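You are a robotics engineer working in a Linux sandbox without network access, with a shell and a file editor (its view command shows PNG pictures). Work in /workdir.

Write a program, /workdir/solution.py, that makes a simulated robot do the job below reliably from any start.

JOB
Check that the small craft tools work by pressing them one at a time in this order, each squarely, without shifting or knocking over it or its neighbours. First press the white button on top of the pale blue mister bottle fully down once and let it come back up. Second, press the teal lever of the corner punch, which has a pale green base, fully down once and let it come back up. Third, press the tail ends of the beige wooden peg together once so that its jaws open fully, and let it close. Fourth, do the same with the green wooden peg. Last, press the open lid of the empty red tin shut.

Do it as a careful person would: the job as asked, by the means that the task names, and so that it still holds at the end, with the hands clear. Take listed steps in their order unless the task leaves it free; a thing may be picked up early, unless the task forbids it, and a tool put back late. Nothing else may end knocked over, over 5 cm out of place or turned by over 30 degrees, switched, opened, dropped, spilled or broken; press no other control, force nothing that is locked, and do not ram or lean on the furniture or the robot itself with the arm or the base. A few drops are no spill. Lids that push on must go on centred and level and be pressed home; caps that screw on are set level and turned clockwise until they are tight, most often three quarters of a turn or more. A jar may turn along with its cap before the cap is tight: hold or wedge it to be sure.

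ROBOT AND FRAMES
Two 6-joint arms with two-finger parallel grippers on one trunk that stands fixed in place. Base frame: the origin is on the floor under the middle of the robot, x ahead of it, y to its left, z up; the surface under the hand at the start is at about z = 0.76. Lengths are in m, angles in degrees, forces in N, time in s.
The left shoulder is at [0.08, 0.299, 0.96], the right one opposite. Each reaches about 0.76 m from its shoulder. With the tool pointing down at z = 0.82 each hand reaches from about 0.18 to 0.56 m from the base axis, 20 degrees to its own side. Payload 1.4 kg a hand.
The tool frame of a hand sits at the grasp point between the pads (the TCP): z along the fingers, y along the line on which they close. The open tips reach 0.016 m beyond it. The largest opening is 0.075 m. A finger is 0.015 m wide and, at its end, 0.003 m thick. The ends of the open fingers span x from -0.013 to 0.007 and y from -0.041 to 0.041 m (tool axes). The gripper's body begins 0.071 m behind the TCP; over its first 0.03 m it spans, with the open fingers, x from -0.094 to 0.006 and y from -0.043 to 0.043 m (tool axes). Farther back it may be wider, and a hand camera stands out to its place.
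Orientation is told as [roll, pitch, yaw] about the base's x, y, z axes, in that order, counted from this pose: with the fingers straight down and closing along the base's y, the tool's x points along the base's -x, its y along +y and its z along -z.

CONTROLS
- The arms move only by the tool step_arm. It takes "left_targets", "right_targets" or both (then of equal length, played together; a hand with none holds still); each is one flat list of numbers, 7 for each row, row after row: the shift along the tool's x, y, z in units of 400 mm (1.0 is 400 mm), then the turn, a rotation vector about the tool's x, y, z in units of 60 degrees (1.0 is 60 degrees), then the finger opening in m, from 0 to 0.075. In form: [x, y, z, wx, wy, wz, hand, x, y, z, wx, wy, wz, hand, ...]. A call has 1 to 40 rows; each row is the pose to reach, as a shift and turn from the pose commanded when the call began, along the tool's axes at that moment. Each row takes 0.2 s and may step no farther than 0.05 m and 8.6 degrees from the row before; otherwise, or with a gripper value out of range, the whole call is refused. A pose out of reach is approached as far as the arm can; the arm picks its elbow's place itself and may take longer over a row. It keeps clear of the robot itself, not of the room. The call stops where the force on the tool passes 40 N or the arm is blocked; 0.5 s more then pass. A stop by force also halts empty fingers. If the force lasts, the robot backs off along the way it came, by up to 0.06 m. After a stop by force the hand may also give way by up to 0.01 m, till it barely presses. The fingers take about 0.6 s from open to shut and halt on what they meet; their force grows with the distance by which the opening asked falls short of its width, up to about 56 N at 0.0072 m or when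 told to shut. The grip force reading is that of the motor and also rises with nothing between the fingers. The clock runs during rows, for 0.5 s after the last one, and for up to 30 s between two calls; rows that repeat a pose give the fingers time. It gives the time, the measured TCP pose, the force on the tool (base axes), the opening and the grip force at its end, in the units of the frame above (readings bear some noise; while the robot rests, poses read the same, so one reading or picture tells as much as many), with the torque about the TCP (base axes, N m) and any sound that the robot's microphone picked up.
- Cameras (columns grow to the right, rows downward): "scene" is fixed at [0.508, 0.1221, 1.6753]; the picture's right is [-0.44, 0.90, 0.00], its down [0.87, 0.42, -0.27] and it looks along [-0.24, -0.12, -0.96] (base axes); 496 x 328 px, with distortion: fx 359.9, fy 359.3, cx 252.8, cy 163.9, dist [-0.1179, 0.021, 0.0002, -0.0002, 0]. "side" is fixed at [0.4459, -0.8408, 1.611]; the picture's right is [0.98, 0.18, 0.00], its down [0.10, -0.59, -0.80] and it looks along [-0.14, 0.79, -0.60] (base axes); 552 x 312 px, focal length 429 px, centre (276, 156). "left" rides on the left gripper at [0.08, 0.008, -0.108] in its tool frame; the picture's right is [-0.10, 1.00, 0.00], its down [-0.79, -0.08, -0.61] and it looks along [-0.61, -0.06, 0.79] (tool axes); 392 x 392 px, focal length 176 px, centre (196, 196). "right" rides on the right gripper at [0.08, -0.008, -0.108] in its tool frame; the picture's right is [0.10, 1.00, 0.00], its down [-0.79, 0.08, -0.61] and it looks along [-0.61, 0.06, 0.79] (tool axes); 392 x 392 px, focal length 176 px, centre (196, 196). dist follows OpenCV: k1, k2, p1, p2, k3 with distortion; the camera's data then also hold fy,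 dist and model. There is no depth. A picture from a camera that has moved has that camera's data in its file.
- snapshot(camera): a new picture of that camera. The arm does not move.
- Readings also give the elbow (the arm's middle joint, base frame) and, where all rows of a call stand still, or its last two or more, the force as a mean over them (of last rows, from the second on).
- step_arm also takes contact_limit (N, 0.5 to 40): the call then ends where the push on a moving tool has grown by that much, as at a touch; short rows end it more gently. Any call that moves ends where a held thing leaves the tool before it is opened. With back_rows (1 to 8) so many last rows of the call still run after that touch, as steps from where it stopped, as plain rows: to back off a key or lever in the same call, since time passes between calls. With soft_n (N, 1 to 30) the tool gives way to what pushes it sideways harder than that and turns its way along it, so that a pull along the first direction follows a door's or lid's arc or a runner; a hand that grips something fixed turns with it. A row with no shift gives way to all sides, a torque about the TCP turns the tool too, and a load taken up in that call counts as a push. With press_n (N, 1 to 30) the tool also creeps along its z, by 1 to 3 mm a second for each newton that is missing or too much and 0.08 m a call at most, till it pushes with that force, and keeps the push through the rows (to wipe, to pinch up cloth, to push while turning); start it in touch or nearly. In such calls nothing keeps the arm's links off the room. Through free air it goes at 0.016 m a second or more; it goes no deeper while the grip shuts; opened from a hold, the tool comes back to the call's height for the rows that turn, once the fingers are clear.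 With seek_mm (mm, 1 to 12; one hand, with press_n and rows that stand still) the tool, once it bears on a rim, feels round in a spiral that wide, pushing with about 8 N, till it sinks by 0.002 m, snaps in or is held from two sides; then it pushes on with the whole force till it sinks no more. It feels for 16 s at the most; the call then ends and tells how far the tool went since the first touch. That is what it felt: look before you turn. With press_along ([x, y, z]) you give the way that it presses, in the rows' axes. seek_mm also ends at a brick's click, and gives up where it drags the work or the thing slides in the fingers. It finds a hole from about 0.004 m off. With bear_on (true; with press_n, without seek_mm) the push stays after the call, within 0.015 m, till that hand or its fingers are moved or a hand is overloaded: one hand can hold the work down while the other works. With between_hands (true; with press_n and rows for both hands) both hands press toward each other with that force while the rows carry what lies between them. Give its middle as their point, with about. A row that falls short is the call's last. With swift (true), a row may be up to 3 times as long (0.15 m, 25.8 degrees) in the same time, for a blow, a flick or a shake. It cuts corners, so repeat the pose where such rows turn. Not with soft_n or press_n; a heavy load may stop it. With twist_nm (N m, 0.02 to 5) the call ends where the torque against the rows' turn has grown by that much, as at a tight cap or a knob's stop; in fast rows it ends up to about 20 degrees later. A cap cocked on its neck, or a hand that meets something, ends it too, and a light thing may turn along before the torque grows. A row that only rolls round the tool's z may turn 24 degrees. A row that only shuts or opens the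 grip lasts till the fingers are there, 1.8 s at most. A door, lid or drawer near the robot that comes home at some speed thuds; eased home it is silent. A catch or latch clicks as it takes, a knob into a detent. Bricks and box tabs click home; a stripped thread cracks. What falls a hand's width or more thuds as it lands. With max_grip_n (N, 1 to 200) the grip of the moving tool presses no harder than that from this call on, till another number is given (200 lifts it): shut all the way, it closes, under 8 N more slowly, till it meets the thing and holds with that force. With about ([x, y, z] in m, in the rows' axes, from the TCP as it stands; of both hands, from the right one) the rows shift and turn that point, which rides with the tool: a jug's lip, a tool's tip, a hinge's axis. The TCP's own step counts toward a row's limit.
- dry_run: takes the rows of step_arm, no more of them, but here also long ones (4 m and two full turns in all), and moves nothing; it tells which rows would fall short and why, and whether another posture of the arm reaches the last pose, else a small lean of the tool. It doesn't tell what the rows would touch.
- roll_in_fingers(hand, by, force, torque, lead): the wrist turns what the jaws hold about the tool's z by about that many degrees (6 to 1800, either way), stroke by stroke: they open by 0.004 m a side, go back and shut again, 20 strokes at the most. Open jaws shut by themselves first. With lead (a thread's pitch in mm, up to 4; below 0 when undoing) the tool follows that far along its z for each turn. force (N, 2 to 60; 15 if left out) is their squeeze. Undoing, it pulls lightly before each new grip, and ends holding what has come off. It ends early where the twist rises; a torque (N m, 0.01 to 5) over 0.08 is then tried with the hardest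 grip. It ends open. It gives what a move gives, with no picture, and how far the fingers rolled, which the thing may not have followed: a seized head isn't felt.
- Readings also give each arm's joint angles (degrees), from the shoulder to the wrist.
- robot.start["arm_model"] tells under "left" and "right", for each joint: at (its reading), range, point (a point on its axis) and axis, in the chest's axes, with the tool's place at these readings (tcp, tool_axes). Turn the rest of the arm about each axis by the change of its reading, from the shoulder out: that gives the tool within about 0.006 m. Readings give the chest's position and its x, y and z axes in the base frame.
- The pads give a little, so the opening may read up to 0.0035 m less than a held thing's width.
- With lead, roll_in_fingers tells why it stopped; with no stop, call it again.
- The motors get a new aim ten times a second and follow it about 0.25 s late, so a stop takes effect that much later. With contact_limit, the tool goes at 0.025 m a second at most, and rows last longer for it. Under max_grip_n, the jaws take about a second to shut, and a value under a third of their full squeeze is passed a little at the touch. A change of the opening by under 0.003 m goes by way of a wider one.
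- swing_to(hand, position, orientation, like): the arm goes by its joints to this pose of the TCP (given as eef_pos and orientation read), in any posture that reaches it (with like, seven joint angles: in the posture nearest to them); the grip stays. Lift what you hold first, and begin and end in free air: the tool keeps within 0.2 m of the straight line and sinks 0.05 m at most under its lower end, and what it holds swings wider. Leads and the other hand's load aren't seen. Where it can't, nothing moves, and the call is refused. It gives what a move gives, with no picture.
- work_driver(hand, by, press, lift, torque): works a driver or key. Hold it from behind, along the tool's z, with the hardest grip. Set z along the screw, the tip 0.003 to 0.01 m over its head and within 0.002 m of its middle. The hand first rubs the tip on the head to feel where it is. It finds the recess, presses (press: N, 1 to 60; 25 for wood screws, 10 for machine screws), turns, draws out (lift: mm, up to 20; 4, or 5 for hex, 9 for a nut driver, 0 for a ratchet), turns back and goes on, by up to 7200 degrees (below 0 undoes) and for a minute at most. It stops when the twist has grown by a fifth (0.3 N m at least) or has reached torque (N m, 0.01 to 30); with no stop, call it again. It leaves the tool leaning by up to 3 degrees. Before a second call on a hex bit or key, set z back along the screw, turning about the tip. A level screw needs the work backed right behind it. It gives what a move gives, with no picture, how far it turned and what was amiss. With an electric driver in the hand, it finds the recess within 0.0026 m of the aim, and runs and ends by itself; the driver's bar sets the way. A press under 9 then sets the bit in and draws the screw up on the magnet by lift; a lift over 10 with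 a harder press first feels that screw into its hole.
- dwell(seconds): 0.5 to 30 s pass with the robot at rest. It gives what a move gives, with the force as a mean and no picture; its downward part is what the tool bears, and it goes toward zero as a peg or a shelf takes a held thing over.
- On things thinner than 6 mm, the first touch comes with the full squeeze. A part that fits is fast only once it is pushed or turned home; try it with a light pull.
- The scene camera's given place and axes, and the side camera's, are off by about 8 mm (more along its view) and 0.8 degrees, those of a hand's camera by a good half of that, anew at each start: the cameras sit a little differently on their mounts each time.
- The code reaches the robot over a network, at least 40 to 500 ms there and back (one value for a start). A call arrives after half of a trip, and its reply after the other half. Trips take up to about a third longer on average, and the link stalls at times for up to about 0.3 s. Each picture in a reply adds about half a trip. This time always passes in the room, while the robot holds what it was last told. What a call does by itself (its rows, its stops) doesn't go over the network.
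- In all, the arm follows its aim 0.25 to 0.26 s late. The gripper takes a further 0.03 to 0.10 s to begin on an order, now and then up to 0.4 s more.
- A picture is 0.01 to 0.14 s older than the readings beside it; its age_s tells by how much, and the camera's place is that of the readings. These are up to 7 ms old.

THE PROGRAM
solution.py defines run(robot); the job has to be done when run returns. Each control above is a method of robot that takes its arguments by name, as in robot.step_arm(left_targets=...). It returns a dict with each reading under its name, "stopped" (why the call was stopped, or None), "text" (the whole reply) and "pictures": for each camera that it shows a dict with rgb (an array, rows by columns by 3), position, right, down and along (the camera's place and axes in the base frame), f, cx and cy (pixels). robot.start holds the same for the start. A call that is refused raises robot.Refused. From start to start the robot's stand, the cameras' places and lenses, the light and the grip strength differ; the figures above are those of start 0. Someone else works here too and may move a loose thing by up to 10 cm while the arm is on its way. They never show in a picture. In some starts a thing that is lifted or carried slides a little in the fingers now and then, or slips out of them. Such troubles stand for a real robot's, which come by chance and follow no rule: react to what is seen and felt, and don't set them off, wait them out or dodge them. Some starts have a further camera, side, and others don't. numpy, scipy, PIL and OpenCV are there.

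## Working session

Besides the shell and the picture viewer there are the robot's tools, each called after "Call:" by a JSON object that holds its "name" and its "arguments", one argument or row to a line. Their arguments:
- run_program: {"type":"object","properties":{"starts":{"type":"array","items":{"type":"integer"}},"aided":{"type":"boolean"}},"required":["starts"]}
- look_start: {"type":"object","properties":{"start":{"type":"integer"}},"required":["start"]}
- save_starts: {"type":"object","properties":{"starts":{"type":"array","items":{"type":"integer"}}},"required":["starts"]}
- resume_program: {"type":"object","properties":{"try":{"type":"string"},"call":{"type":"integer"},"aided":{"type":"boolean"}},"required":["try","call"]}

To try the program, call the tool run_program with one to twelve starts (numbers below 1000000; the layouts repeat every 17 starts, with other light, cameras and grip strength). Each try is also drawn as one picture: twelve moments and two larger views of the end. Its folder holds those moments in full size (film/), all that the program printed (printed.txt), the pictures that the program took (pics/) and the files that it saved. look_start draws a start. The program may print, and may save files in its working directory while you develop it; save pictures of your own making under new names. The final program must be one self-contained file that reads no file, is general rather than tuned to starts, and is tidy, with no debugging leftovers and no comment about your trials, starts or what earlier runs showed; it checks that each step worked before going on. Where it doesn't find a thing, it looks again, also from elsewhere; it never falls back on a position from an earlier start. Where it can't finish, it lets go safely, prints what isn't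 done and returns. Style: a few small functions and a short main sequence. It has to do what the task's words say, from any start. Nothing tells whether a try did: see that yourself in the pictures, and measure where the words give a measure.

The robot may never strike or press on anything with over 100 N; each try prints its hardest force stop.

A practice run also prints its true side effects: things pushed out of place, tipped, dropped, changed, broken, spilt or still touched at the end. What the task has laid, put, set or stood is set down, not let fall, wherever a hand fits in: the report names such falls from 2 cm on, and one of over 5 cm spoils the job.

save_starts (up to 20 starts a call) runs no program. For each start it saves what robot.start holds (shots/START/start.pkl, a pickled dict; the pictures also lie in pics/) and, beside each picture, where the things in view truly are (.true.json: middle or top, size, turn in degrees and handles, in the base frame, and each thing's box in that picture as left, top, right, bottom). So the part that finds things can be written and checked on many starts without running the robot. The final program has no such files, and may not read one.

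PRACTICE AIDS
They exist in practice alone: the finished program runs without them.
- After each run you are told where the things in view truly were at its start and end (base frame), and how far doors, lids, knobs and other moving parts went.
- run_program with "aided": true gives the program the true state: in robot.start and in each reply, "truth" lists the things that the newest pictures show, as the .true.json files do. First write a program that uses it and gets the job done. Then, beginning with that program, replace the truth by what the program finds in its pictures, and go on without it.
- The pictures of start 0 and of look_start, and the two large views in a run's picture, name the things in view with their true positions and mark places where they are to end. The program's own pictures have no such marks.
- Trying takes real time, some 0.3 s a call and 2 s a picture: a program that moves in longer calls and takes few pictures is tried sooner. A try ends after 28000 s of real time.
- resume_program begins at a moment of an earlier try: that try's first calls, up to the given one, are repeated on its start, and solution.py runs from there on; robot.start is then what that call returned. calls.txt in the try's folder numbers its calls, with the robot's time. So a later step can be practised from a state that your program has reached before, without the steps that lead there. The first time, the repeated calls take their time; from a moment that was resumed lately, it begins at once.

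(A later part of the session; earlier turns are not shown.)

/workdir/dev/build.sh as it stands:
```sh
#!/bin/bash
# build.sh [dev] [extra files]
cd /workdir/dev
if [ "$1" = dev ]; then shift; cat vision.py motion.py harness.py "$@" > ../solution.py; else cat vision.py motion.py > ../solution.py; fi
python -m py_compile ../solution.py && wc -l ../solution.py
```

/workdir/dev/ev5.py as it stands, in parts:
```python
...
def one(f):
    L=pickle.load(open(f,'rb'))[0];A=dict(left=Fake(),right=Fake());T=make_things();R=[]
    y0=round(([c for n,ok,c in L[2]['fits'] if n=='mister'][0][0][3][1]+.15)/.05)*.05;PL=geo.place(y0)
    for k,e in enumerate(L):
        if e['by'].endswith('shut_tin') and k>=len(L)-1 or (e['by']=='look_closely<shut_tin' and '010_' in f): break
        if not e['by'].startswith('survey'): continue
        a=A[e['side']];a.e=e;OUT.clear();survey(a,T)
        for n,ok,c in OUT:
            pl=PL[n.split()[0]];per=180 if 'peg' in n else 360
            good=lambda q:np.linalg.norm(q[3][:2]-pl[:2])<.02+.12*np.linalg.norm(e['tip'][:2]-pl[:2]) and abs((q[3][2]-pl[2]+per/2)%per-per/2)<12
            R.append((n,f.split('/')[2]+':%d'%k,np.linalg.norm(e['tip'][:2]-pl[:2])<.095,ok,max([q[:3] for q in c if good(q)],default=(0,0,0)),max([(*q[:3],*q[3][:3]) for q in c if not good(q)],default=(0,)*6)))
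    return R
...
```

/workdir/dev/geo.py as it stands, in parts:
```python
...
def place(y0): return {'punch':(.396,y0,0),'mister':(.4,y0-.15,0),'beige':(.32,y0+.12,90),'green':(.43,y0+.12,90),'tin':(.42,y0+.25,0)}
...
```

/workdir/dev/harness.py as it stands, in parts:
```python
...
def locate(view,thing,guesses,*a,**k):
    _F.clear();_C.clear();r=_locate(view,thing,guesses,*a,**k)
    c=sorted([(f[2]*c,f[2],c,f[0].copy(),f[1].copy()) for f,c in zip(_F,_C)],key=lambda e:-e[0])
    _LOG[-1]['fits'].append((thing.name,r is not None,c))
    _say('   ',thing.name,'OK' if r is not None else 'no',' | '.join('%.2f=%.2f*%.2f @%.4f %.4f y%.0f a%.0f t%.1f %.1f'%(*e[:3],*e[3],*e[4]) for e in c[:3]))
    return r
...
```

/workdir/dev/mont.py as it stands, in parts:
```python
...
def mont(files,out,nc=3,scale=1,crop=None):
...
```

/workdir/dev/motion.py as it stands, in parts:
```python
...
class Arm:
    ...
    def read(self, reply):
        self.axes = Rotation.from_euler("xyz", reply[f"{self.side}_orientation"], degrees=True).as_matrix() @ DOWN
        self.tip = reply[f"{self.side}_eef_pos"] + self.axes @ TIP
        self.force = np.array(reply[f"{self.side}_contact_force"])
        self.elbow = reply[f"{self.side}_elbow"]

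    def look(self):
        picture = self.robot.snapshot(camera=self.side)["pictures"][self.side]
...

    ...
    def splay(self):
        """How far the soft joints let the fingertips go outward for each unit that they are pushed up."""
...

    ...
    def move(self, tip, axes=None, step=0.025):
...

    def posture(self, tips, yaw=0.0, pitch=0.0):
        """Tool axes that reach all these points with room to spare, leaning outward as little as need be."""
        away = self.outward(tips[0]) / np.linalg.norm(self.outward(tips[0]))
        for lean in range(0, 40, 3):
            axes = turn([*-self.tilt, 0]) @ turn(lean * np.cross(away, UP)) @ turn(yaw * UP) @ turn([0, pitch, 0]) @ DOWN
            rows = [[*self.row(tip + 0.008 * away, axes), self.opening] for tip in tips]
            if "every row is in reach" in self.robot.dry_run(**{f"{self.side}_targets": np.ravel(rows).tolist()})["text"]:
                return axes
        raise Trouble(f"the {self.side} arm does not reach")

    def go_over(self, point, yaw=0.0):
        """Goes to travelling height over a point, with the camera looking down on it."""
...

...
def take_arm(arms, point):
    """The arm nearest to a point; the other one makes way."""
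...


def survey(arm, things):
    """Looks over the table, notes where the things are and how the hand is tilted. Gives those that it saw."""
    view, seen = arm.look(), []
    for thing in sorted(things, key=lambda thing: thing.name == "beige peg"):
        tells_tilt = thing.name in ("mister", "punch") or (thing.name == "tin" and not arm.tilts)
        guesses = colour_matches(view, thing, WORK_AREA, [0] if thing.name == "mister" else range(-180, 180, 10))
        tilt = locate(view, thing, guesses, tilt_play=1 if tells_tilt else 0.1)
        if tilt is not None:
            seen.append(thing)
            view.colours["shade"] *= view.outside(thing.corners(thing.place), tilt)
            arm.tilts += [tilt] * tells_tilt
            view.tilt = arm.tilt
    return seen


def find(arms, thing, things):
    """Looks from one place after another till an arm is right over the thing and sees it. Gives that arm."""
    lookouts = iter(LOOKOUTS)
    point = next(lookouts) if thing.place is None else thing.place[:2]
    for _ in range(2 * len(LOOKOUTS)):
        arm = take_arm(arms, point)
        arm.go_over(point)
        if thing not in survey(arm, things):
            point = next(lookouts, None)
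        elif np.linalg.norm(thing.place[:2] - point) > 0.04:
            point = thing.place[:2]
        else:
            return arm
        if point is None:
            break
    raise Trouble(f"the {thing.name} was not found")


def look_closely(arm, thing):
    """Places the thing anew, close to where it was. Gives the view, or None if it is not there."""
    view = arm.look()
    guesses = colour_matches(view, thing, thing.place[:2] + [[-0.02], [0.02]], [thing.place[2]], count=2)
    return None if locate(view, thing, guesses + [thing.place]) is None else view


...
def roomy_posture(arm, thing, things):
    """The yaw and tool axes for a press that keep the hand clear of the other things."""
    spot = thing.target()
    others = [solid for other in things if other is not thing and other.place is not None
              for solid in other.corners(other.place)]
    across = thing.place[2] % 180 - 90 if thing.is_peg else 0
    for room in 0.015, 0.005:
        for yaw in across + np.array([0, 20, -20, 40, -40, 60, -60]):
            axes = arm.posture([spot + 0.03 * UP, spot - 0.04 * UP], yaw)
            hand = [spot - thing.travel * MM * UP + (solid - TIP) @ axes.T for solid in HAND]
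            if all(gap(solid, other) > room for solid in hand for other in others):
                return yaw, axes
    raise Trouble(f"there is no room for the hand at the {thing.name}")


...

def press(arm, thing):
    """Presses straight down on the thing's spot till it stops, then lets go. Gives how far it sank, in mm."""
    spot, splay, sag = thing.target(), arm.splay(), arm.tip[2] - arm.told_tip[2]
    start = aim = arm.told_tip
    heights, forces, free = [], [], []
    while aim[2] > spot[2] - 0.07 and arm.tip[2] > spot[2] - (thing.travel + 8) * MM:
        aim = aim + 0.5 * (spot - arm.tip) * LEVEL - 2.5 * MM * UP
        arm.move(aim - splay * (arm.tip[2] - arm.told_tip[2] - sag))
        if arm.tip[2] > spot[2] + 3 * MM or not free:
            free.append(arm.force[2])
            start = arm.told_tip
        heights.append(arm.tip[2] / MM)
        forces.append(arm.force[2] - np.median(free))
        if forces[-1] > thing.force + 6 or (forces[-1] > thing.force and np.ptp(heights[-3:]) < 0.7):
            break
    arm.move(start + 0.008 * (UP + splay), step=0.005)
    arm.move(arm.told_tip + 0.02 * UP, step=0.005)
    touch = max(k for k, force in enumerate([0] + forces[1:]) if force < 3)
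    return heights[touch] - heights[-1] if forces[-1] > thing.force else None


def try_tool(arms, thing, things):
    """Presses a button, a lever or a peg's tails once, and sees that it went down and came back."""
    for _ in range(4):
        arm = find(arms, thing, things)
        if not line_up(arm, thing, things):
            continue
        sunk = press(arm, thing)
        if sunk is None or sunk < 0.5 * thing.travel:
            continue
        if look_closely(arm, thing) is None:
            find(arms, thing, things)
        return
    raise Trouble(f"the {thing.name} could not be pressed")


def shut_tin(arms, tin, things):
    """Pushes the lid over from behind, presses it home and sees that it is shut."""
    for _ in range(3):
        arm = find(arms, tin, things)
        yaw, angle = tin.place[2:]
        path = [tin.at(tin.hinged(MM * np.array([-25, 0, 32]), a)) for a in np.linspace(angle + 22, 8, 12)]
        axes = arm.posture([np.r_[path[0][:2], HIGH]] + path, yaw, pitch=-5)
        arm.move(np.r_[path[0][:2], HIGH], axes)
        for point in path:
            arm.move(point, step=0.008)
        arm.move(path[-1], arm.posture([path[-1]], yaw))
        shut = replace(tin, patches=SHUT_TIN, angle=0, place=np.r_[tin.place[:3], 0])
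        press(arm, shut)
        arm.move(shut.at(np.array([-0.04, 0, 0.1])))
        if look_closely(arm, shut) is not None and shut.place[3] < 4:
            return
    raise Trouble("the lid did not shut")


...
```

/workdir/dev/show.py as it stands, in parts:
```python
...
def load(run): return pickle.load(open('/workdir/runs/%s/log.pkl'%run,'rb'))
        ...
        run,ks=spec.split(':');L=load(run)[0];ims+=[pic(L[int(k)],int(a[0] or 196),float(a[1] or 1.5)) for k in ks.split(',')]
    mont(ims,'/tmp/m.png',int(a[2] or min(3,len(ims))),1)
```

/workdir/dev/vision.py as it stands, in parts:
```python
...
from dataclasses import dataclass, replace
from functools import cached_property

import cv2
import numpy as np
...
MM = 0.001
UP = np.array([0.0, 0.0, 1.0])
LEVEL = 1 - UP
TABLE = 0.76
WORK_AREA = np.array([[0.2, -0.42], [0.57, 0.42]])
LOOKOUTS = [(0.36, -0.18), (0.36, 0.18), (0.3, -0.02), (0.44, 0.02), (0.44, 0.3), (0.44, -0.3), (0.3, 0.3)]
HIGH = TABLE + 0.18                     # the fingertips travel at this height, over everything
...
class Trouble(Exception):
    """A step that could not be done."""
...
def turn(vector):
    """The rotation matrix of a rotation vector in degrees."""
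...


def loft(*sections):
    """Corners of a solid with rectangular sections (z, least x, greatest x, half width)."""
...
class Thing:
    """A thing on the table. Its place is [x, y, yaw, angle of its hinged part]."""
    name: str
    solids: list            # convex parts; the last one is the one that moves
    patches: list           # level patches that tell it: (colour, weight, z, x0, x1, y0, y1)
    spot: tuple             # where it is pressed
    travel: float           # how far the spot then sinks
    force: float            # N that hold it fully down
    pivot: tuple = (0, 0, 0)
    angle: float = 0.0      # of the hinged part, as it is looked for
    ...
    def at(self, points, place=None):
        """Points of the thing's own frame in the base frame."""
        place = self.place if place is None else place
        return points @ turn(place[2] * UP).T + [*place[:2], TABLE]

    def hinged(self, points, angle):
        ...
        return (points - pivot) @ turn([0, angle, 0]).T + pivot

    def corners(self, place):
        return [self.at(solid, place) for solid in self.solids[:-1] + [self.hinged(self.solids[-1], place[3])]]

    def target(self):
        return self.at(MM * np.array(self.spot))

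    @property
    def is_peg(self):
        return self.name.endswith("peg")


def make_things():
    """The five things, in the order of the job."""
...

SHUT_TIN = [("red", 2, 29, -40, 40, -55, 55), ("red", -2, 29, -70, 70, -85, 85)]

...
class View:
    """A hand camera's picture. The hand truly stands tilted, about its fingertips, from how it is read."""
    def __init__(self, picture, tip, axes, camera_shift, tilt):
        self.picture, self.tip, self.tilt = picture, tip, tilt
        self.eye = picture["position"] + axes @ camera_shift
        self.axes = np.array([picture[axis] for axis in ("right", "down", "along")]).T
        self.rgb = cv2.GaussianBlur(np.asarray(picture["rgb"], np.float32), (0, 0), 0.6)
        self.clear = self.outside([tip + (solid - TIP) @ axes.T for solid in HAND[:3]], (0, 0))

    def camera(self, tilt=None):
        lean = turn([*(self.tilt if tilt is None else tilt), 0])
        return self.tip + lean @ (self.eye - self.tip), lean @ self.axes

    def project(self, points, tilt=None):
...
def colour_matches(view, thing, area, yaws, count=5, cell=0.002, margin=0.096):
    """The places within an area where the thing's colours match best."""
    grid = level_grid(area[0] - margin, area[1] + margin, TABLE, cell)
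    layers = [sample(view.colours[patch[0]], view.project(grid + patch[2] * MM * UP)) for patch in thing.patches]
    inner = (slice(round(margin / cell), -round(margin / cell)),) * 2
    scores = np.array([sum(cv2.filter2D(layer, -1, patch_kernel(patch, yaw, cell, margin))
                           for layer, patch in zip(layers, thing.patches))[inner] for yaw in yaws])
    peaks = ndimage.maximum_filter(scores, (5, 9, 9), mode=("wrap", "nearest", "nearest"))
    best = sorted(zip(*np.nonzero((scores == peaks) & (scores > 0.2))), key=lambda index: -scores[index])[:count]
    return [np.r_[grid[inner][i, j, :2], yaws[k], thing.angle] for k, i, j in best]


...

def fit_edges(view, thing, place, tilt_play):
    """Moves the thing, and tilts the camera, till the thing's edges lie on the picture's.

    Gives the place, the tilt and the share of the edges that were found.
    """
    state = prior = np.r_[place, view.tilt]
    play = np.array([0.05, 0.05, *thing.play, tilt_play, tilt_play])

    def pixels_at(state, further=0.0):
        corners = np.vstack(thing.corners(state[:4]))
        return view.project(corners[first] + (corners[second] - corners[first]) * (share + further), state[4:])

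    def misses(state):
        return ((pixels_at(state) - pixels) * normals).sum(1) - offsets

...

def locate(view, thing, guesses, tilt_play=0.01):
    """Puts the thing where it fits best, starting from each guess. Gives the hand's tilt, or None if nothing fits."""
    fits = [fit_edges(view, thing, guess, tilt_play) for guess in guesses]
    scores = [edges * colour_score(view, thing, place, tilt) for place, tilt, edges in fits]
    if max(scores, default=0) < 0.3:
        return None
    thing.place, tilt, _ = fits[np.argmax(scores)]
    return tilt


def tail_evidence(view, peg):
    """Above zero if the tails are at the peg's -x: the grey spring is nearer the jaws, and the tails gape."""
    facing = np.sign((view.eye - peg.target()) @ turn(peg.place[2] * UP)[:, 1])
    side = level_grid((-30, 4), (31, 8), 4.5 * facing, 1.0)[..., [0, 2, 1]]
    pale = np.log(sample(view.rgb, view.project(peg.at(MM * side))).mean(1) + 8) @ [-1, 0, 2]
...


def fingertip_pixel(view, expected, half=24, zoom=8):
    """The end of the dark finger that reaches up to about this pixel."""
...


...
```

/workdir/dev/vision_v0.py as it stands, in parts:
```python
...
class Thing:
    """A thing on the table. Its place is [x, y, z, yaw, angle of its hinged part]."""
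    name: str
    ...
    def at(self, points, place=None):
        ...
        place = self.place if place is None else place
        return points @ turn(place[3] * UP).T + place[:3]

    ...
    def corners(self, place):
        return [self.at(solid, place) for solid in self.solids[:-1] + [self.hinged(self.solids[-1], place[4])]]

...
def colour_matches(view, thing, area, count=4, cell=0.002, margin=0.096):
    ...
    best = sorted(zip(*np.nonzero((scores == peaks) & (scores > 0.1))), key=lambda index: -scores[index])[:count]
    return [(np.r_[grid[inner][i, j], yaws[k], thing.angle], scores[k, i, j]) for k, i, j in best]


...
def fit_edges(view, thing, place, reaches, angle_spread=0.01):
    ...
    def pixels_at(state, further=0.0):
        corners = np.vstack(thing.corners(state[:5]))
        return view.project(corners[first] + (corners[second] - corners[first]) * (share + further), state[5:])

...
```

```bash
cd /workdir/dev; python - <<'E'
s=open('vision.py').read()
s=s.replace('def locate(view, thing, guesses, tilt_play=0.01):','def locate(view, thing, guesses, least_score, tilt_play=0.01):').replace('default=0) < 0.3:','default=0) < least_score:')
s=s.replace('''    @property
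    def is_peg''','''    def lookout(self):
        """Where the fingertips stand, at travelling height, for the camera to see it well."""
        spot = self.target()
        return spot[:2] - [0.25 * (HIGH - spot[2]), 0]

    @property
    def is_peg''')
open('vision.py','w').write(s)
s=open('motion.py').read()
s=s.replace('''        guesses = colour_matches(view, thing, WORK_AREA, [0] if thing.name == "mister" else range(-180, 180, 10))
        tilt = locate(view, thing, guesses, tilt_play''','''        area = WORK_AREA if thing.place is None else np.clip(thing.place[:2] + [[-0.14], [0.14]], *WORK_AREA)
        guesses = colour_matches(view, thing, area, [0] if thing.name == "mister" else range(-180, 180, 10))
        tilt = locate(view, thing, guesses, 0.45, tilt_play''')
s=s.replace('guesses + [thing.place])','guesses + [thing.place], 0.3)')
a=s.index('def find(');b=s.index('def look_closely(')
s=s[:a]+'''def find(arms, thing, things):
    """Looks from one place after another till an arm is close over the thing and sees it. Gives that arm."""
    lookouts = cycle(LOOKOUTS)
    for _ in range(2 * len(LOOKOUTS)):
        point = next(lookouts) if thing.place is None else thing.lookout()
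        arm = take_arm(arms, point)
        arm.go_over(point)
        if thing not in survey(arm, things):
            thing.place = None
        elif np.linalg.norm(thing.lookout() - point) < 0.04:
            return arm
    raise Trouble(f"the {thing.name} was not found")


'''+s[b:]
s=s.replace('''    def posture(self''','''    def inch(self, over, rise):
        """A small step up or down that keeps the fingertips over a point, and pushes nothing sideways."""
        expected = self.tip[2] + rise
        self.move(self.told_tip + rise * UP + 0.6 * (over - self.tip) * LEVEL - 0.8 * self.give * self.splay())
        self.give = self.tip[2] - expected

    def posture(self''')
s=s.replace('''        self.elbow = reply[f"{self.side}_elbow"]
''','''        self.elbow = reply[f"{self.side}_elbow"]
        self.give = 0.0
''')
a=s.index('def press(');b=s.index('def try_tool(')
s=s[:a]+'''def press(arm, thing):
    """Presses straight down on the thing's spot till it stops, then lets go. Gives how far it sank, in mm."""
    spot = thing.target()
    heights, forces, free = [], [], []
    while arm.told_tip[2] > spot[2] - 0.07 and arm.tip[2] > spot[2] - (thing.travel + 8) * MM:
        arm.inch(spot, -2.5 * MM)
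        if arm.tip[2] > spot[2] + 4 * MM or not free:
            free.append(arm.force[2])
        heights.append(arm.tip[2] / MM)
        forces.append(arm.force[2] - np.median(free))
        if forces[-1] > thing.force + 6 or (forces[-1] > thing.force and np.ptp(heights[-3:]) < 0.7):
            break
    view = arm.look()
    while min(arm.tip[2], arm.told_tip[2]) < spot[2] + 4 * MM and arm.told_tip[2] < spot[2] + 0.025:
        arm.inch(spot, 3 * MM)
    arm.move(arm.told_tip + 0.018 * UP, step=0.005)
    touch = max(k for k, force in enumerate([0] + forces[1:]) if force < 3)
    return max(heights[touch] - heights[-1], 5 * thing.is_peg) if forces[-1] > thing.force else None


'''+s[b:]
open('motion.py','w').write(s)
s=open('vision.py').read()
s=s.replace('import cached_property\n','import cached_property\nfrom itertools import cycle\n');open('vision.py','w').write(s)
E
./build.sh dev
```

```text
626 ../solution.py
```

Call:
{"name": "run_program", "arguments": {
  "starts": [205,200,107]
}}

```text
start 205: the program ran to its end; ended at 416 s after 282 calls; force stops 0; side effects: none; picture: runs/012_start205/film.png
truly, at the start (base frame, m): mister button middle [0.4, -0.25, 0.893], slid to -0.0 (shut 0.0, open 0.006); corner punch lever middle [0.404, -0.1, 0.799], turned to -0.0 degrees (shut 0.0, open 11.0); beige clip jaw middle [0.32, 0.025, 0.768], turned to -0.0 degrees (shut 0.0, open 12.0); green clip jaw middle [0.43, 0.025, 0.768], turned to -0.0 degrees (shut 0.0, open 12.0); clip tin lid middle [0.471, 0.15, 0.829], turned to 100.0 degrees (shut 0.0, open 115.0); beige wooden clip middle [0.32, 0.02, 0.762], turned -90.0 degrees; corner punch middle [0.396, -0.1, 0.781], turned -90.0 degrees; clip tin middle [0.42, 0.15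, 0.773], turned -90.0 degrees; water mister middle [0.4, -0.25, 0.82], turned -90.0 degrees; green wooden clip middle [0.43, 0.02, 0.762], turned -90.0 degrees; copper spacer panel middle [0.587, -0.055, 0.766], turned -93.0 degrees; black card panel middle [0.587, -0.053, 0.765], turned -94.0 degrees; long copper strip middle [0.624, 0.138, 0.765], turned 100.0 degrees; copper art deco frame middle [0.596, -0.154, 0.765], turned -95.0 degrees; short copper strip middle [0.63, 0.162, 0.766], turned 68.0 degrees
truly, at the end (base frame, m): mister button middle [0.4, -0.25, 0.893], slid to -0.0 (shut 0.0, open 0.006); corner punch lever middle [0.404, -0.1, 0.799], turned to -0.0 degrees (shut 0.0, open 11.0); beige clip jaw middle [0.32, 0.025, 0.768], turned to -0.0 degrees (shut 0.0, open 12.0); green clip jaw middle [0.43, 0.026, 0.768], turned to -0.0 degrees (shut 0.0, open 12.0); clip tin lid middle [0.42, 0.149, 0.788], turned to -0.0 degrees (shut 0.0, open 115.0); water mister middle [0.4, -0.25, 0.82], turned -90.0 degrees; clip tin middle [0.42, 0.149, 0.773], turned -90.0 degrees; ruler middle [0.515, 0.67, 0.761], turned -89.0 degrees; cream card base middle [0.575, -0.605, 0.76], turned -88.0 degrees; white background panel middle [0.615, -0.45, 0.76], turned -92.0 degrees; corner punch middle [0.396, -0.1, 0.781], turned -90.0 degrees
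truly, parts that move: mister button slides from 0 (shut) to 6 (open) mm: -0 at the start, -0 to 6 on the way, -0 at the end; corner punch lever turns from 0 (shut) to 11 (open) degrees: -0 at the start, -0 to 11 on the way, -0 at the end; beige clip jaw turns from 0 (shut) to 12 (open) degrees: -0 at the start, -0 to 11.5 on the way, -0 at the end; green clip jaw turns from 0 (shut) to 12 (open) degrees: -0 at the start, -0 to 11.5 on the way, -0 at the end; clip tin lid turns from 0 (shut) to 115 (open) degrees: 100 at the start, -0 to 100 on the way, -0 at the end; tweezer leg turns from 0 (shut) to 4 (open) degrees: -0 at the start, -0 to -0 on the way, -0 at the end

start 200: the program ran to its end; ended at 329 s after 285 calls; force stops 0; side effects: none; picture: runs/012_start200/film.png
truly, at the start (base frame, m): mister button middle [0.4, -0.2, 0.893], slid to -0.0 (shut 0.0, open 0.006); corner punch lever middle [0.404, -0.05, 0.799], turned to -0.0 degrees (shut 0.0, open 11.0); beige clip jaw middle [0.32, 0.075, 0.768], turned to -0.0 degrees (shut 0.0, open 12.0); green clip jaw middle [0.43, 0.075, 0.768], turned to -0.0 degrees (shut 0.0, open 12.0); clip tin lid middle [0.471, 0.2, 0.829], turned to 100.0 degrees (shut 0.0, open 115.0); beige wooden clip middle [0.32, 0.07, 0.762], turned -90.0 degrees; clip tin middle [0.42, 0.2, 0.773], turned -90.0 degrees; green wooden clip middle [0.43, 0.07, 0.762], turned -90.0 degrees; water mister middle [0.4, -0.2, 0.82], turned -90.0 degrees; corner punch middle [0.396, -0.05, 0.781], turned -90.0 degrees; cream card base middle [0.575, -0.555, 0.76], turned -88.0 degrees; long copper strip middle [0.624, 0.188, 0.765], turned 100.0 degrees; white background panel middle [0.615, -0.4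, 0.76], turned -92.0 degrees; black card panel middle [0.587, -0.003, 0.765], turned -94.0 degrees; copper spacer panel middle [0.587, -0.005, 0.766], turned -93.0 degrees
truly, at the end (base frame, m): mister button middle [0.399, -0.2, 0.893], slid to -0.0 (shut 0.0, open 0.006); corner punch lever middle [0.405, -0.049, 0.799], turned to -0.0 degrees (shut 0.0, open 11.0); beige clip jaw middle [0.32, 0.073, 0.768], turned to -0.0 degrees (shut 0.0, open 12.0); green clip jaw middle [0.431, 0.074, 0.768], turned to -0.0 degrees (shut 0.0, open 12.0); clip tin lid middle [0.419, 0.2, 0.788], turned to -0.0 degrees (shut 0.0, open 115.0); water mister middle [0.399, -0.2, 0.82], turned -90.0 degrees; clip tin middle [0.419, 0.2, 0.773], turned -90.0 degrees; cream card base middle [0.575, -0.555, 0.76], turned -88.0 degrees; beige wooden clip middle [0.32, 0.069, 0.762], turned -90.0 degrees; ruler middle [0.515, 0.72, 0.761], turned -89.0 degrees
truly, parts that move: mister button slides from 0 (shut) to 6 (open) mm: -0 at the start, -0 to 6 on the way, -0 at the end; corner punch lever turns from 0 (shut) to 11 (open) degrees: -0 at the start, -0 to 11 on the way, -0 at the end; beige clip jaw turns from 0 (shut) to 12 (open) degrees: -0 at the start, -0 to 11.5 on the way, -0 at the end; green clip jaw turns from 0 (shut) to 12 (open) degrees: -0 at the start, -0 to 11.5 on the way, -0 at the end; clip tin lid turns from 0 (shut) to 115 (open) degrees: 100 at the start, -0 to 100 on the way, -0 at the end

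start 107: the program ran to its end; ended at 425 s after 281 calls; force stops 0; side effects: none; picture: runs/012_start107/film.png
truly, at the start (base frame, m): mister button middle [0.4, -0.2, 0.893], slid to -0.0 (shut 0.0, open 0.006); corner punch lever middle [0.404, -0.05, 0.799], turned to -0.0 degrees (shut 0.0, open 11.0); beige clip jaw middle [0.32, 0.075, 0.768], turned to -0.0 degrees (shut 0.0, open 12.0); green clip jaw middle [0.43, 0.075, 0.768], turned to -0.0 degrees (shut 0.0, open 12.0); clip tin lid middle [0.471, 0.2, 0.829], turned to 100.0 degrees (shut 0.0, open 115.0); water mister middle [0.4, -0.2, 0.82], turned -90.0 degrees; corner punch middle [0.396, -0.05, 0.781], turned -90.0 degrees; beige wooden clip middle [0.32, 0.07, 0.762], turned -90.0 degrees; clip tin middle [0.42, 0.2, 0.773], turned -90.0 degrees; green wooden clip middle [0.43, 0.07, 0.762], turned -90.0 degrees; copper spacer panel middle [0.587, -0.005, 0.766], turned -93.0 degrees; black card panel middle [0.587, -0.003, 0.765], turned -94.0 degrees; copper art deco frame middle [0.596, -0.104, 0.765], turned -95.0 degrees
truly, at the end (base frame, m): mister button middle [0.4, -0.2, 0.893], slid to -0.0 (shut 0.0, open 0.006); corner punch lever middle [0.405, -0.049, 0.799], turned to -0.0 degrees (shut 0.0, open 11.0); beige clip jaw middle [0.321, 0.074, 0.768], turned to -0.0 degrees (shut 0.0, open 12.0); green clip jaw middle [0.429, 0.075, 0.768], turned to -0.0 degrees (shut 0.0, open 12.0); clip tin lid middle [0.418, 0.2, 0.788], turned to -0.0 degrees (shut 0.0, open 115.0); water mister middle [0.4, -0.2, 0.82], turned -90.0 degrees; clip tin middle [0.418, 0.2, 0.773], turned -90.0 degrees; cream card base middle [0.575, -0.555, 0.76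], turned -88.0 degrees; white background panel middle [0.615, -0.4, 0.76], turned -92.0 degrees; ruler middle [0.515, 0.72, 0.761], turned -89.0 degrees; beige wooden clip middle [0.321, 0.07, 0.762], turned -90.0 degrees
truly, parts that move: mister button slides from 0 (shut) to 6 (open) mm: -0 at the start, -0 to 6 on the way, -0 at the end; corner punch lever turns from 0 (shut) to 11 (open) degrees: -0 at the start, -0 to 11 on the way, -0 at the end; beige clip jaw turns from 0 (shut) to 12 (open) degrees: -0 at the start, -0 to 11.5 on the way, -0 at the end; green clip jaw turns from 0 (shut) to 12 (open) degrees: -0 at the start, -0 to 11.5 on the way, -0 at the end; clip tin lid turns from 0 (shut) to 115 (open) degrees: 100 at the start, -0 to 100 on the way, -0 at the end
```

```bash
cd /workdir/dev; cat > path.py <<'E'
import sys,glob
for f in sorted(glob.glob('/workdir/runs/%s*/trace.txt'%sys.argv[1])):
    L=open(f).read().split('\n')
    for i,l in enumerate(L):
        if l.startswith('PRESS') and l[6:9] in sys.argv[2]:
            t=l.split('|')[1].split();xy=L[i+1].split()[1:];k=max(range(len(t)),key=lambda k:float(t[k].split('/')[1]))
            print(f.split('/')[3][9:],l[6:9],' '.join('%.0f/%s(%s)'%(float(a.split('/')[0]),a.split('/')[1],b.replace('-0','0')) for a,b in list(zip(t,xy))[4+k%2::2]))
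E
python path.py 012 bei,gre
```

```text
107 bei 0/4(-1,0) -1/5(-1,0) -4/6(-1,-1) -6/8(0,0) -6/11(-1,-1) -7/14(-1,-1) -7/11(-1,-1) -6/6(-1,0) -2/6(0,0) -0/3(0,1) 0/1(3,2) 3/1(1,1) 18/-2(-1,1)
107 gre 1/2(0,-1) 0/2(1,-1) -2/4(0,-1) -6/5(0,0) -6/6(0,-1) -6/8(-1,-1) -7/9(-1,-1) -7/12(-1,0) -7/9(-1,0) -6/6(-1,0) -4/5(-1,0) -0/4(0,1) 0/3(0,1) 1/0(3,1) 4/-0(1,1) 17/-3(-1,2)
200 bei 1/5(-1,0) -1/6(-1,0) -4/6(0,0) -5/9(-1,-1) -6/12(-1,-1) -6/14(-1,-1) -6/12(-1,-1) -5/8(-1,-1) -3/7(0,-1) -0/5(0,0) 1/1(1,1) 5/1(3,1) 16/-1(-2,4)
200 gre 1/2(-1,1) -0/5(0,0) -4/5(0,0) -5/6(0,0) -6/8(0,-1) -6/10(0,0) -6/11(0,-1) -7/13(0,-1) -6/11(0,-1) -5/9(0,0) -4/7(0,0) -1/5(0,0) 0/4(0,0) 1/2(1,1) 4/1(2,0) 7/0(2,0)
205 bei 2/4(-1,1) 1/6(-1,1) -1/7(-1,0) -4/8(-1,-1) -4/10(0,-2) -4/13(0,-2) -3/9(0,-2) -3/6(0,-2) -1/4(0,-1) 2/3(0,0) 3/2(1,3) 7/1(2,2) 18/-2(-2,4)
205 gre 2/3(1,0) 0/3(0,-1) -1/3(0,0) -3/4(0,0) -4/7(-1,0) -4/8(-1,0) -4/9(-1,0) -5/11(-1,0) -5/13(-1,0) -5/10(-1,0) -5/8(-1,0) -3/6(0,0) -0/5(0,0) 2/4(0,1) 2/2(1,1) 5/1(3,1) 6/0(1,0) 22/-2(-2,1)
```

```bash
cd /workdir/dev; cp vision.py vision_v1.py; cp motion.py motion_v1.py; cat > t.py <<'E'
from show import *
import glob
HALVES=[loft((0,-30,30,4.5),(5,-30,30,4.5)),loft((5,-30,30,4.5),(10,-30,30,4.5))]
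ims=[]
for run in [f.split('/')[2] for f in sorted(glob.glob('../runs/012_*'))]:
    L=load(run)[0]
    for k,e in enumerate(L):
        if e['by'].startswith('press') and 'peg' in L[k-1]['fits'][0][0]:
            n,ok,c=L[k-1]['fits'][0];pl=c[0][3].copy();pl[2]=pl[2]%180
            th=replace(make_things()[2],solids=HALVES,play=(.01,10));s=run+' '+n[:5]
            for ee in (e,L[k-1],L[k+1]):
                v=view(ee);R=[fit_edges(v,th,np.r_[pl[:3],a],.01) for a in(0,-6,-12)]
                s+=' | '+' '.join('%5.1f/%.2f'%(r[0][3],r[2]) for r in R)
            print(s)
            c=view(e).project(th.at(np.array([0,0,.005]),pl)).astype(int)
            ims.append(np.ascontiguousarray(e['p']['rgb'][c[1]-22:c[1]+22,c[0]-45:c[0]+45][::-1]))
mont(ims,'/tmp/m.png',2,5)
E
python t.py
```

```text
012_start107 beige |  -8.3/0.60 -11.4/0.73 -12.5/0.75 |  -0.5/0.55  -5.0/0.44 -10.5/0.46 |   0.5/0.54   0.2/0.54 -10.4/0.43
012_start107 green |  -4.5/0.66  -4.8/0.63  -9.8/0.77 |  -0.1/0.65  -0.3/0.66  -2.7/0.62 |  -0.3/0.66  -0.8/0.66  -7.6/0.61
012_start200 beige |  -8.0/0.55 -11.3/0.69 -12.3/0.67 |  -0.4/0.51  -9.6/0.47 -10.4/0.48 |   0.2/0.49  -0.6/0.48 -10.1/0.42
012_start200 green |  -4.7/0.66  -5.5/0.67 -10.3/0.71 |  -0.1/0.67  -0.7/0.66  -7.4/0.58 |  -1.4/0.64  -1.6/0.64  -2.4/0.65
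012_start205 beige |   0.1/0.54 -11.8/0.66 -12.0/0.67 |  -0.7/0.72  -1.7/0.70 -11.9/0.61 |  -0.5/0.78  -2.7/0.79  -9.8/0.67
012_start205 green |   2.0/0.52  -0.1/0.47 -12.0/0.53 |  -0.6/0.80  -0.9/0.80  -6.9/0.69 |  -0.2/0.74  -0.9/0.73  -5.5/0.61
```

View /tmp/m.png

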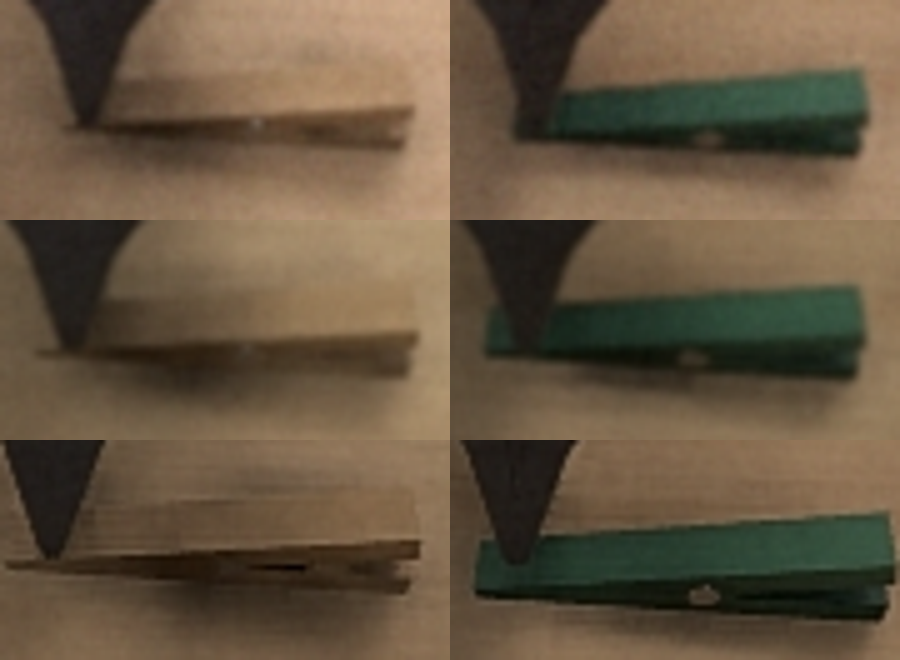

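```bash
cd /workdir/dev; python - <<'E'
s=open('vision.py').read()
s=s.replace('''        lean = turn([*(self.tilt if tilt is None else tilt), 0])
        return self.tip + lean @ (self.eye - self.tip), lean @ self.axes''','''        tilt = self.tilt if tilt is None else np.array(tilt)
        lean = turn(tilt * LEVEL)
        return self.tip + tilt * UP * MM + lean @ (self.eye - self.tip), lean @ self.axes''')
s=s.replace('HAND[:3]], (0, 0))','HAND[:3]], (0, 0, 0))').replace('tilt_play, tilt_play])','*tilt_play])')
open('vision_z.py','w').write(s)
E
cat > t.py <<'E'
import glob,pickle,os
os.environ['OMP_NUM_THREADS']='1'
from vision_z import *
from multiprocessing import Pool
def one(f):
    L,S=pickle.load(open(f,'rb'));s=f.split('/')[2][:12]
    T={t.name:t for t in make_things()}
    for k,e in enumerate(L):
        for n,ok,c in e['fits']:
            if ok: T[n].place=c[0][3]
        st=[x for x in S if x[0]==k+1]
        if e['by']=='look_closely<line_up' and st and max(x[4][2] for x in st)>10:
            x=max(st,key=lambda x:x[4][2]);th=T[n]
            contact=-((x[3][2]-th.target()[2])*1000+th.travel+.1*x[4][2])
            s+=' | %s %4.1f:'%(n[:3],contact)
            for ee in (L[k-1],e):
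                if ee['by']!=e['by']: s+='     ';continue
                v=View(ee['p'],ee['tip'],ee['axes'],ee['shift'],np.r_[ee['tilt'],0]);q,t,sup=fit_edges(v,th,th.place,(.01,.01,3));s+=' %4.1f'%t[2]
            if n=='beige peg':
                p=T['punch'];r=max([fit_edges(v,p,g,(1,1,3)) for g in colour_matches(v,p,p.place[:2]+[[-.03],[.03]],[p.place[2]],2)+[p.place]],key=lambda r:r[2]);s+=' p%4.1f'%r[1][2]
    return s
for s in Pool(2).imap(one,sorted(glob.glob('../runs/01[012]*/log.pkl'))): print(s[:150])
E
python t.py
```

```text
010_start0 | mis -0.0: -1.1 -0.9 | pun -2.3:  0.3 -0.1 | bei  0.2: -0.8 -0.3 p 3.8 | gre  0.9:  0.1 -0.2
010_start104 | mis  0.2:  2.6  2.1 | pun -2.5: -0.8 -2.3 | bei  1.8:  1.4  1.2 p 3.8 | gre  3.2:  1.9  2.1
011_start200 | mis  0.2:  0.4  0.0 | pun -0.9:  1.4  1.4 | bei -0.3:  0.4  0.3 p 2.9 | gre  0.3:  1.3  1.2
011_start201 | mis -2.3:  0.8  1.0 | pun -4.7: -1.8 -0.8 | bei  1.3:  0.7  1.1 p 5.4 | gre  1.1:  0.6  0.7
011_start202 | mis  0.0:  1.5  1.8 | pun -2.3:  0.6  0.1 | bei -0.0: -0.1  0.5 p 4.4 | gre -0.1:  0.2  0.4
011_start203 | mis -0.9: -0.8 -0.3 | pun -1.4: -0.2  0.8 | bei  0.0:  0.4  1.0 p 4.0 | gre  0.1:  1.7  1.8
011_start204 | mis  0.0: -0.7 -0.2 | pun -2.6: -0.0 -0.2 | bei -0.5: -0.7 -0.2 p 3.2 | gre  0.8: -0.2  0.3
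011_start205 | mis  0.1:  0.1  0.4 | pun -1.3:  2.1  1.4 | bei -2.5: -3.0  0.1 p 0.6 | bei -2.7: -3.1 -2.2 p 1.6 | bei -2.9: -2.6 -2.2 p 1.8 | gre -1.
012_start107 | mis  0.2: -0.5  0.1 | pun -1.4:  1.1  1.0 | bei  0.1:  0.5  0.9 p 3.9 | gre  0.3:  1.5  1.5
012_start200 | mis  0.4: -0.1 -0.4 | pun -2.2:  0.5  0.7 | bei -1.0:  0.3  1.1 p 3.8 | gre -0.1:  1.0  1.4
012_start205 | mis -0.3:  0.8  0.2 | pun -0.4:  1.6  1.6 | bei -2.9: -2.0 -1.5 p 0.8 | gre -1.5: -1.4 -1.8
```

```bash
cd /workdir/dev; python - <<'E'
s=open('vision.py').read()
s=s.replace('Its place is [x, y, yaw, angle','Its place is [x, y, z, yaw, angle')
s=s.replace('return points @ turn(place[2] * UP).T + [*place[:2], TABLE]','return points @ turn(place[3] * UP).T + place[:3]')
s=s.replace('self.hinged(self.solids[-1], place[3])','self.hinged(self.solids[-1], place[4])')
s=s.replace('grid[inner][i, j, :2]','grid[inner][i, j]').replace('state[:4]','state[:5]').replace('state[4:]','state[5:]')
s=s.replace('    state = prior = np.r_[place, view.tilt]\n','    state, prior = np.r_[place, view.tilt], np.r_[place[:2], TABLE, place[3:], view.tilt]\n')
s=s.replace('[0.05, 0.05, *thing.play,','[0.05, 0.05, 0.003 if thing.is_peg else 1e-5, *thing.play,')
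s=s.replace('turn(peg.place[2] * UP)','turn(peg.place[3] * UP)')
s=s.replace('''SHUT_TIN = ''','''OPEN_PEG = [loft((0, -30, 30, 4.5), (2.5, -30, 30, 4.5), (15, 28, 29, 4.5))]
SHUT_TIN = ''')
s=s.replace('''def fingertip_pixel(''','''def jaws_are_open(view, peg):
    """Whether the outline of an open peg fits the picture better than that of a closed one."""
    place = peg.place + [0, 0, 0, 180 * (peg.spot[0] > 0), 0]
    return fit_edges(view, replace(peg, solids=OPEN_PEG), place)[2] > fit_edges(view, peg, place)[2]


def fingertip_pixel(''').replace('def fit_edges(view, thing, place, tilt_play):','def fit_edges(view, thing, place, tilt_play=0.01):')
open('vision.py','w').write(s)
s=open('motion.py').read()
s=s.replace('[thing.place[2]]','[thing.place[3]]').replace('thing.place[2] % 180','thing.place[3] % 180').replace('tin.place[2:]','tin.place[3:]').replace('tin.place[:3], 0','tin.place[:4], 0').replace('shut.place[3]','shut.place[4]')
open('motion.py','w').write(s)
s=open('harness.py').read().replace('@%.4f %.4f y','@%.4f %.4f %.4f y');open('harness.py','w').write(s)
s=open('ev5.py').read().replace('(q[3][2]-pl[2]','(q[3][3]-pl[2]').replace('*q[3][:3])','*q[3][[0,1,3]])');open('ev5.py','w').write(s)
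E
cat > t.py <<'E'
from show import *
import glob
for run in [f.split('/')[2] for f in sorted(glob.glob('../runs/012_*'))]:
    L=load(run)[0]
    for k,e in enumerate(L):
        if e['by'].startswith('press') and 'peg' in L[k-1]['fits'][0][0]:
            n,ok,c=L[k-1]['fits'][0];pl=c[0][3];th=make_things()[2];pl=fit_edges(view(L[k-1]),th,np.r_[pl[:2],.76,pl[2]%180,0])[0];s=run+' '+n[:5]
            for ee in (e,L[k-1],L[k+1]):
                v=view(ee);s+=' | '+', '.join('open %.2f shut %.2f'%(fit_edges(v,replace(th,solids=OPEN_PEG,play=p),pl)[2],fit_edges(v,replace(th,play=p),pl)[2]) for p in((20,.01),(.01,.01)))
            print(s)
E
python t.py
```

```text
012_start107 beige | open 0.87 shut 0.59, open 0.87 shut 0.60 | open 0.52 shut 0.79, open 0.50 shut 0.79 | open 0.53 shut 0.83, open 0.52 shut 0.83
012_start107 green | open 0.95 shut 0.60, open 0.97 shut 0.64 | open 0.78 shut 1.00, open 0.63 shut 1.00 | open 0.80 shut 1.00, open 0.65 shut 1.00
012_start200 beige | open 0.82 shut 0.49, open 0.82 shut 0.51 | open 0.49 shut 0.75, open 0.51 shut 0.74 | open 0.54 shut 0.77, open 0.54 shut 0.77
012_start200 green | open 0.98 shut 0.63, open 0.93 shut 0.61 | open 0.82 shut 1.00, open 0.62 shut 1.00 | open 0.79 shut 0.97, open 0.62 shut 0.97
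012_start205 beige | open 0.88 shut 0.65, open 0.88 shut 0.57 | open 0.59 shut 0.77, open 0.58 shut 0.77 | open 0.61 shut 0.88, open 0.62 shut 0.86
012_start205 green | open 0.39 shut 0.58, open 0.36 shut 0.56 | open 0.61 shut 1.00, open 0.62 shut 1.00 | open 0.82 shut 1.00, open 0.62 shut 1.00
```

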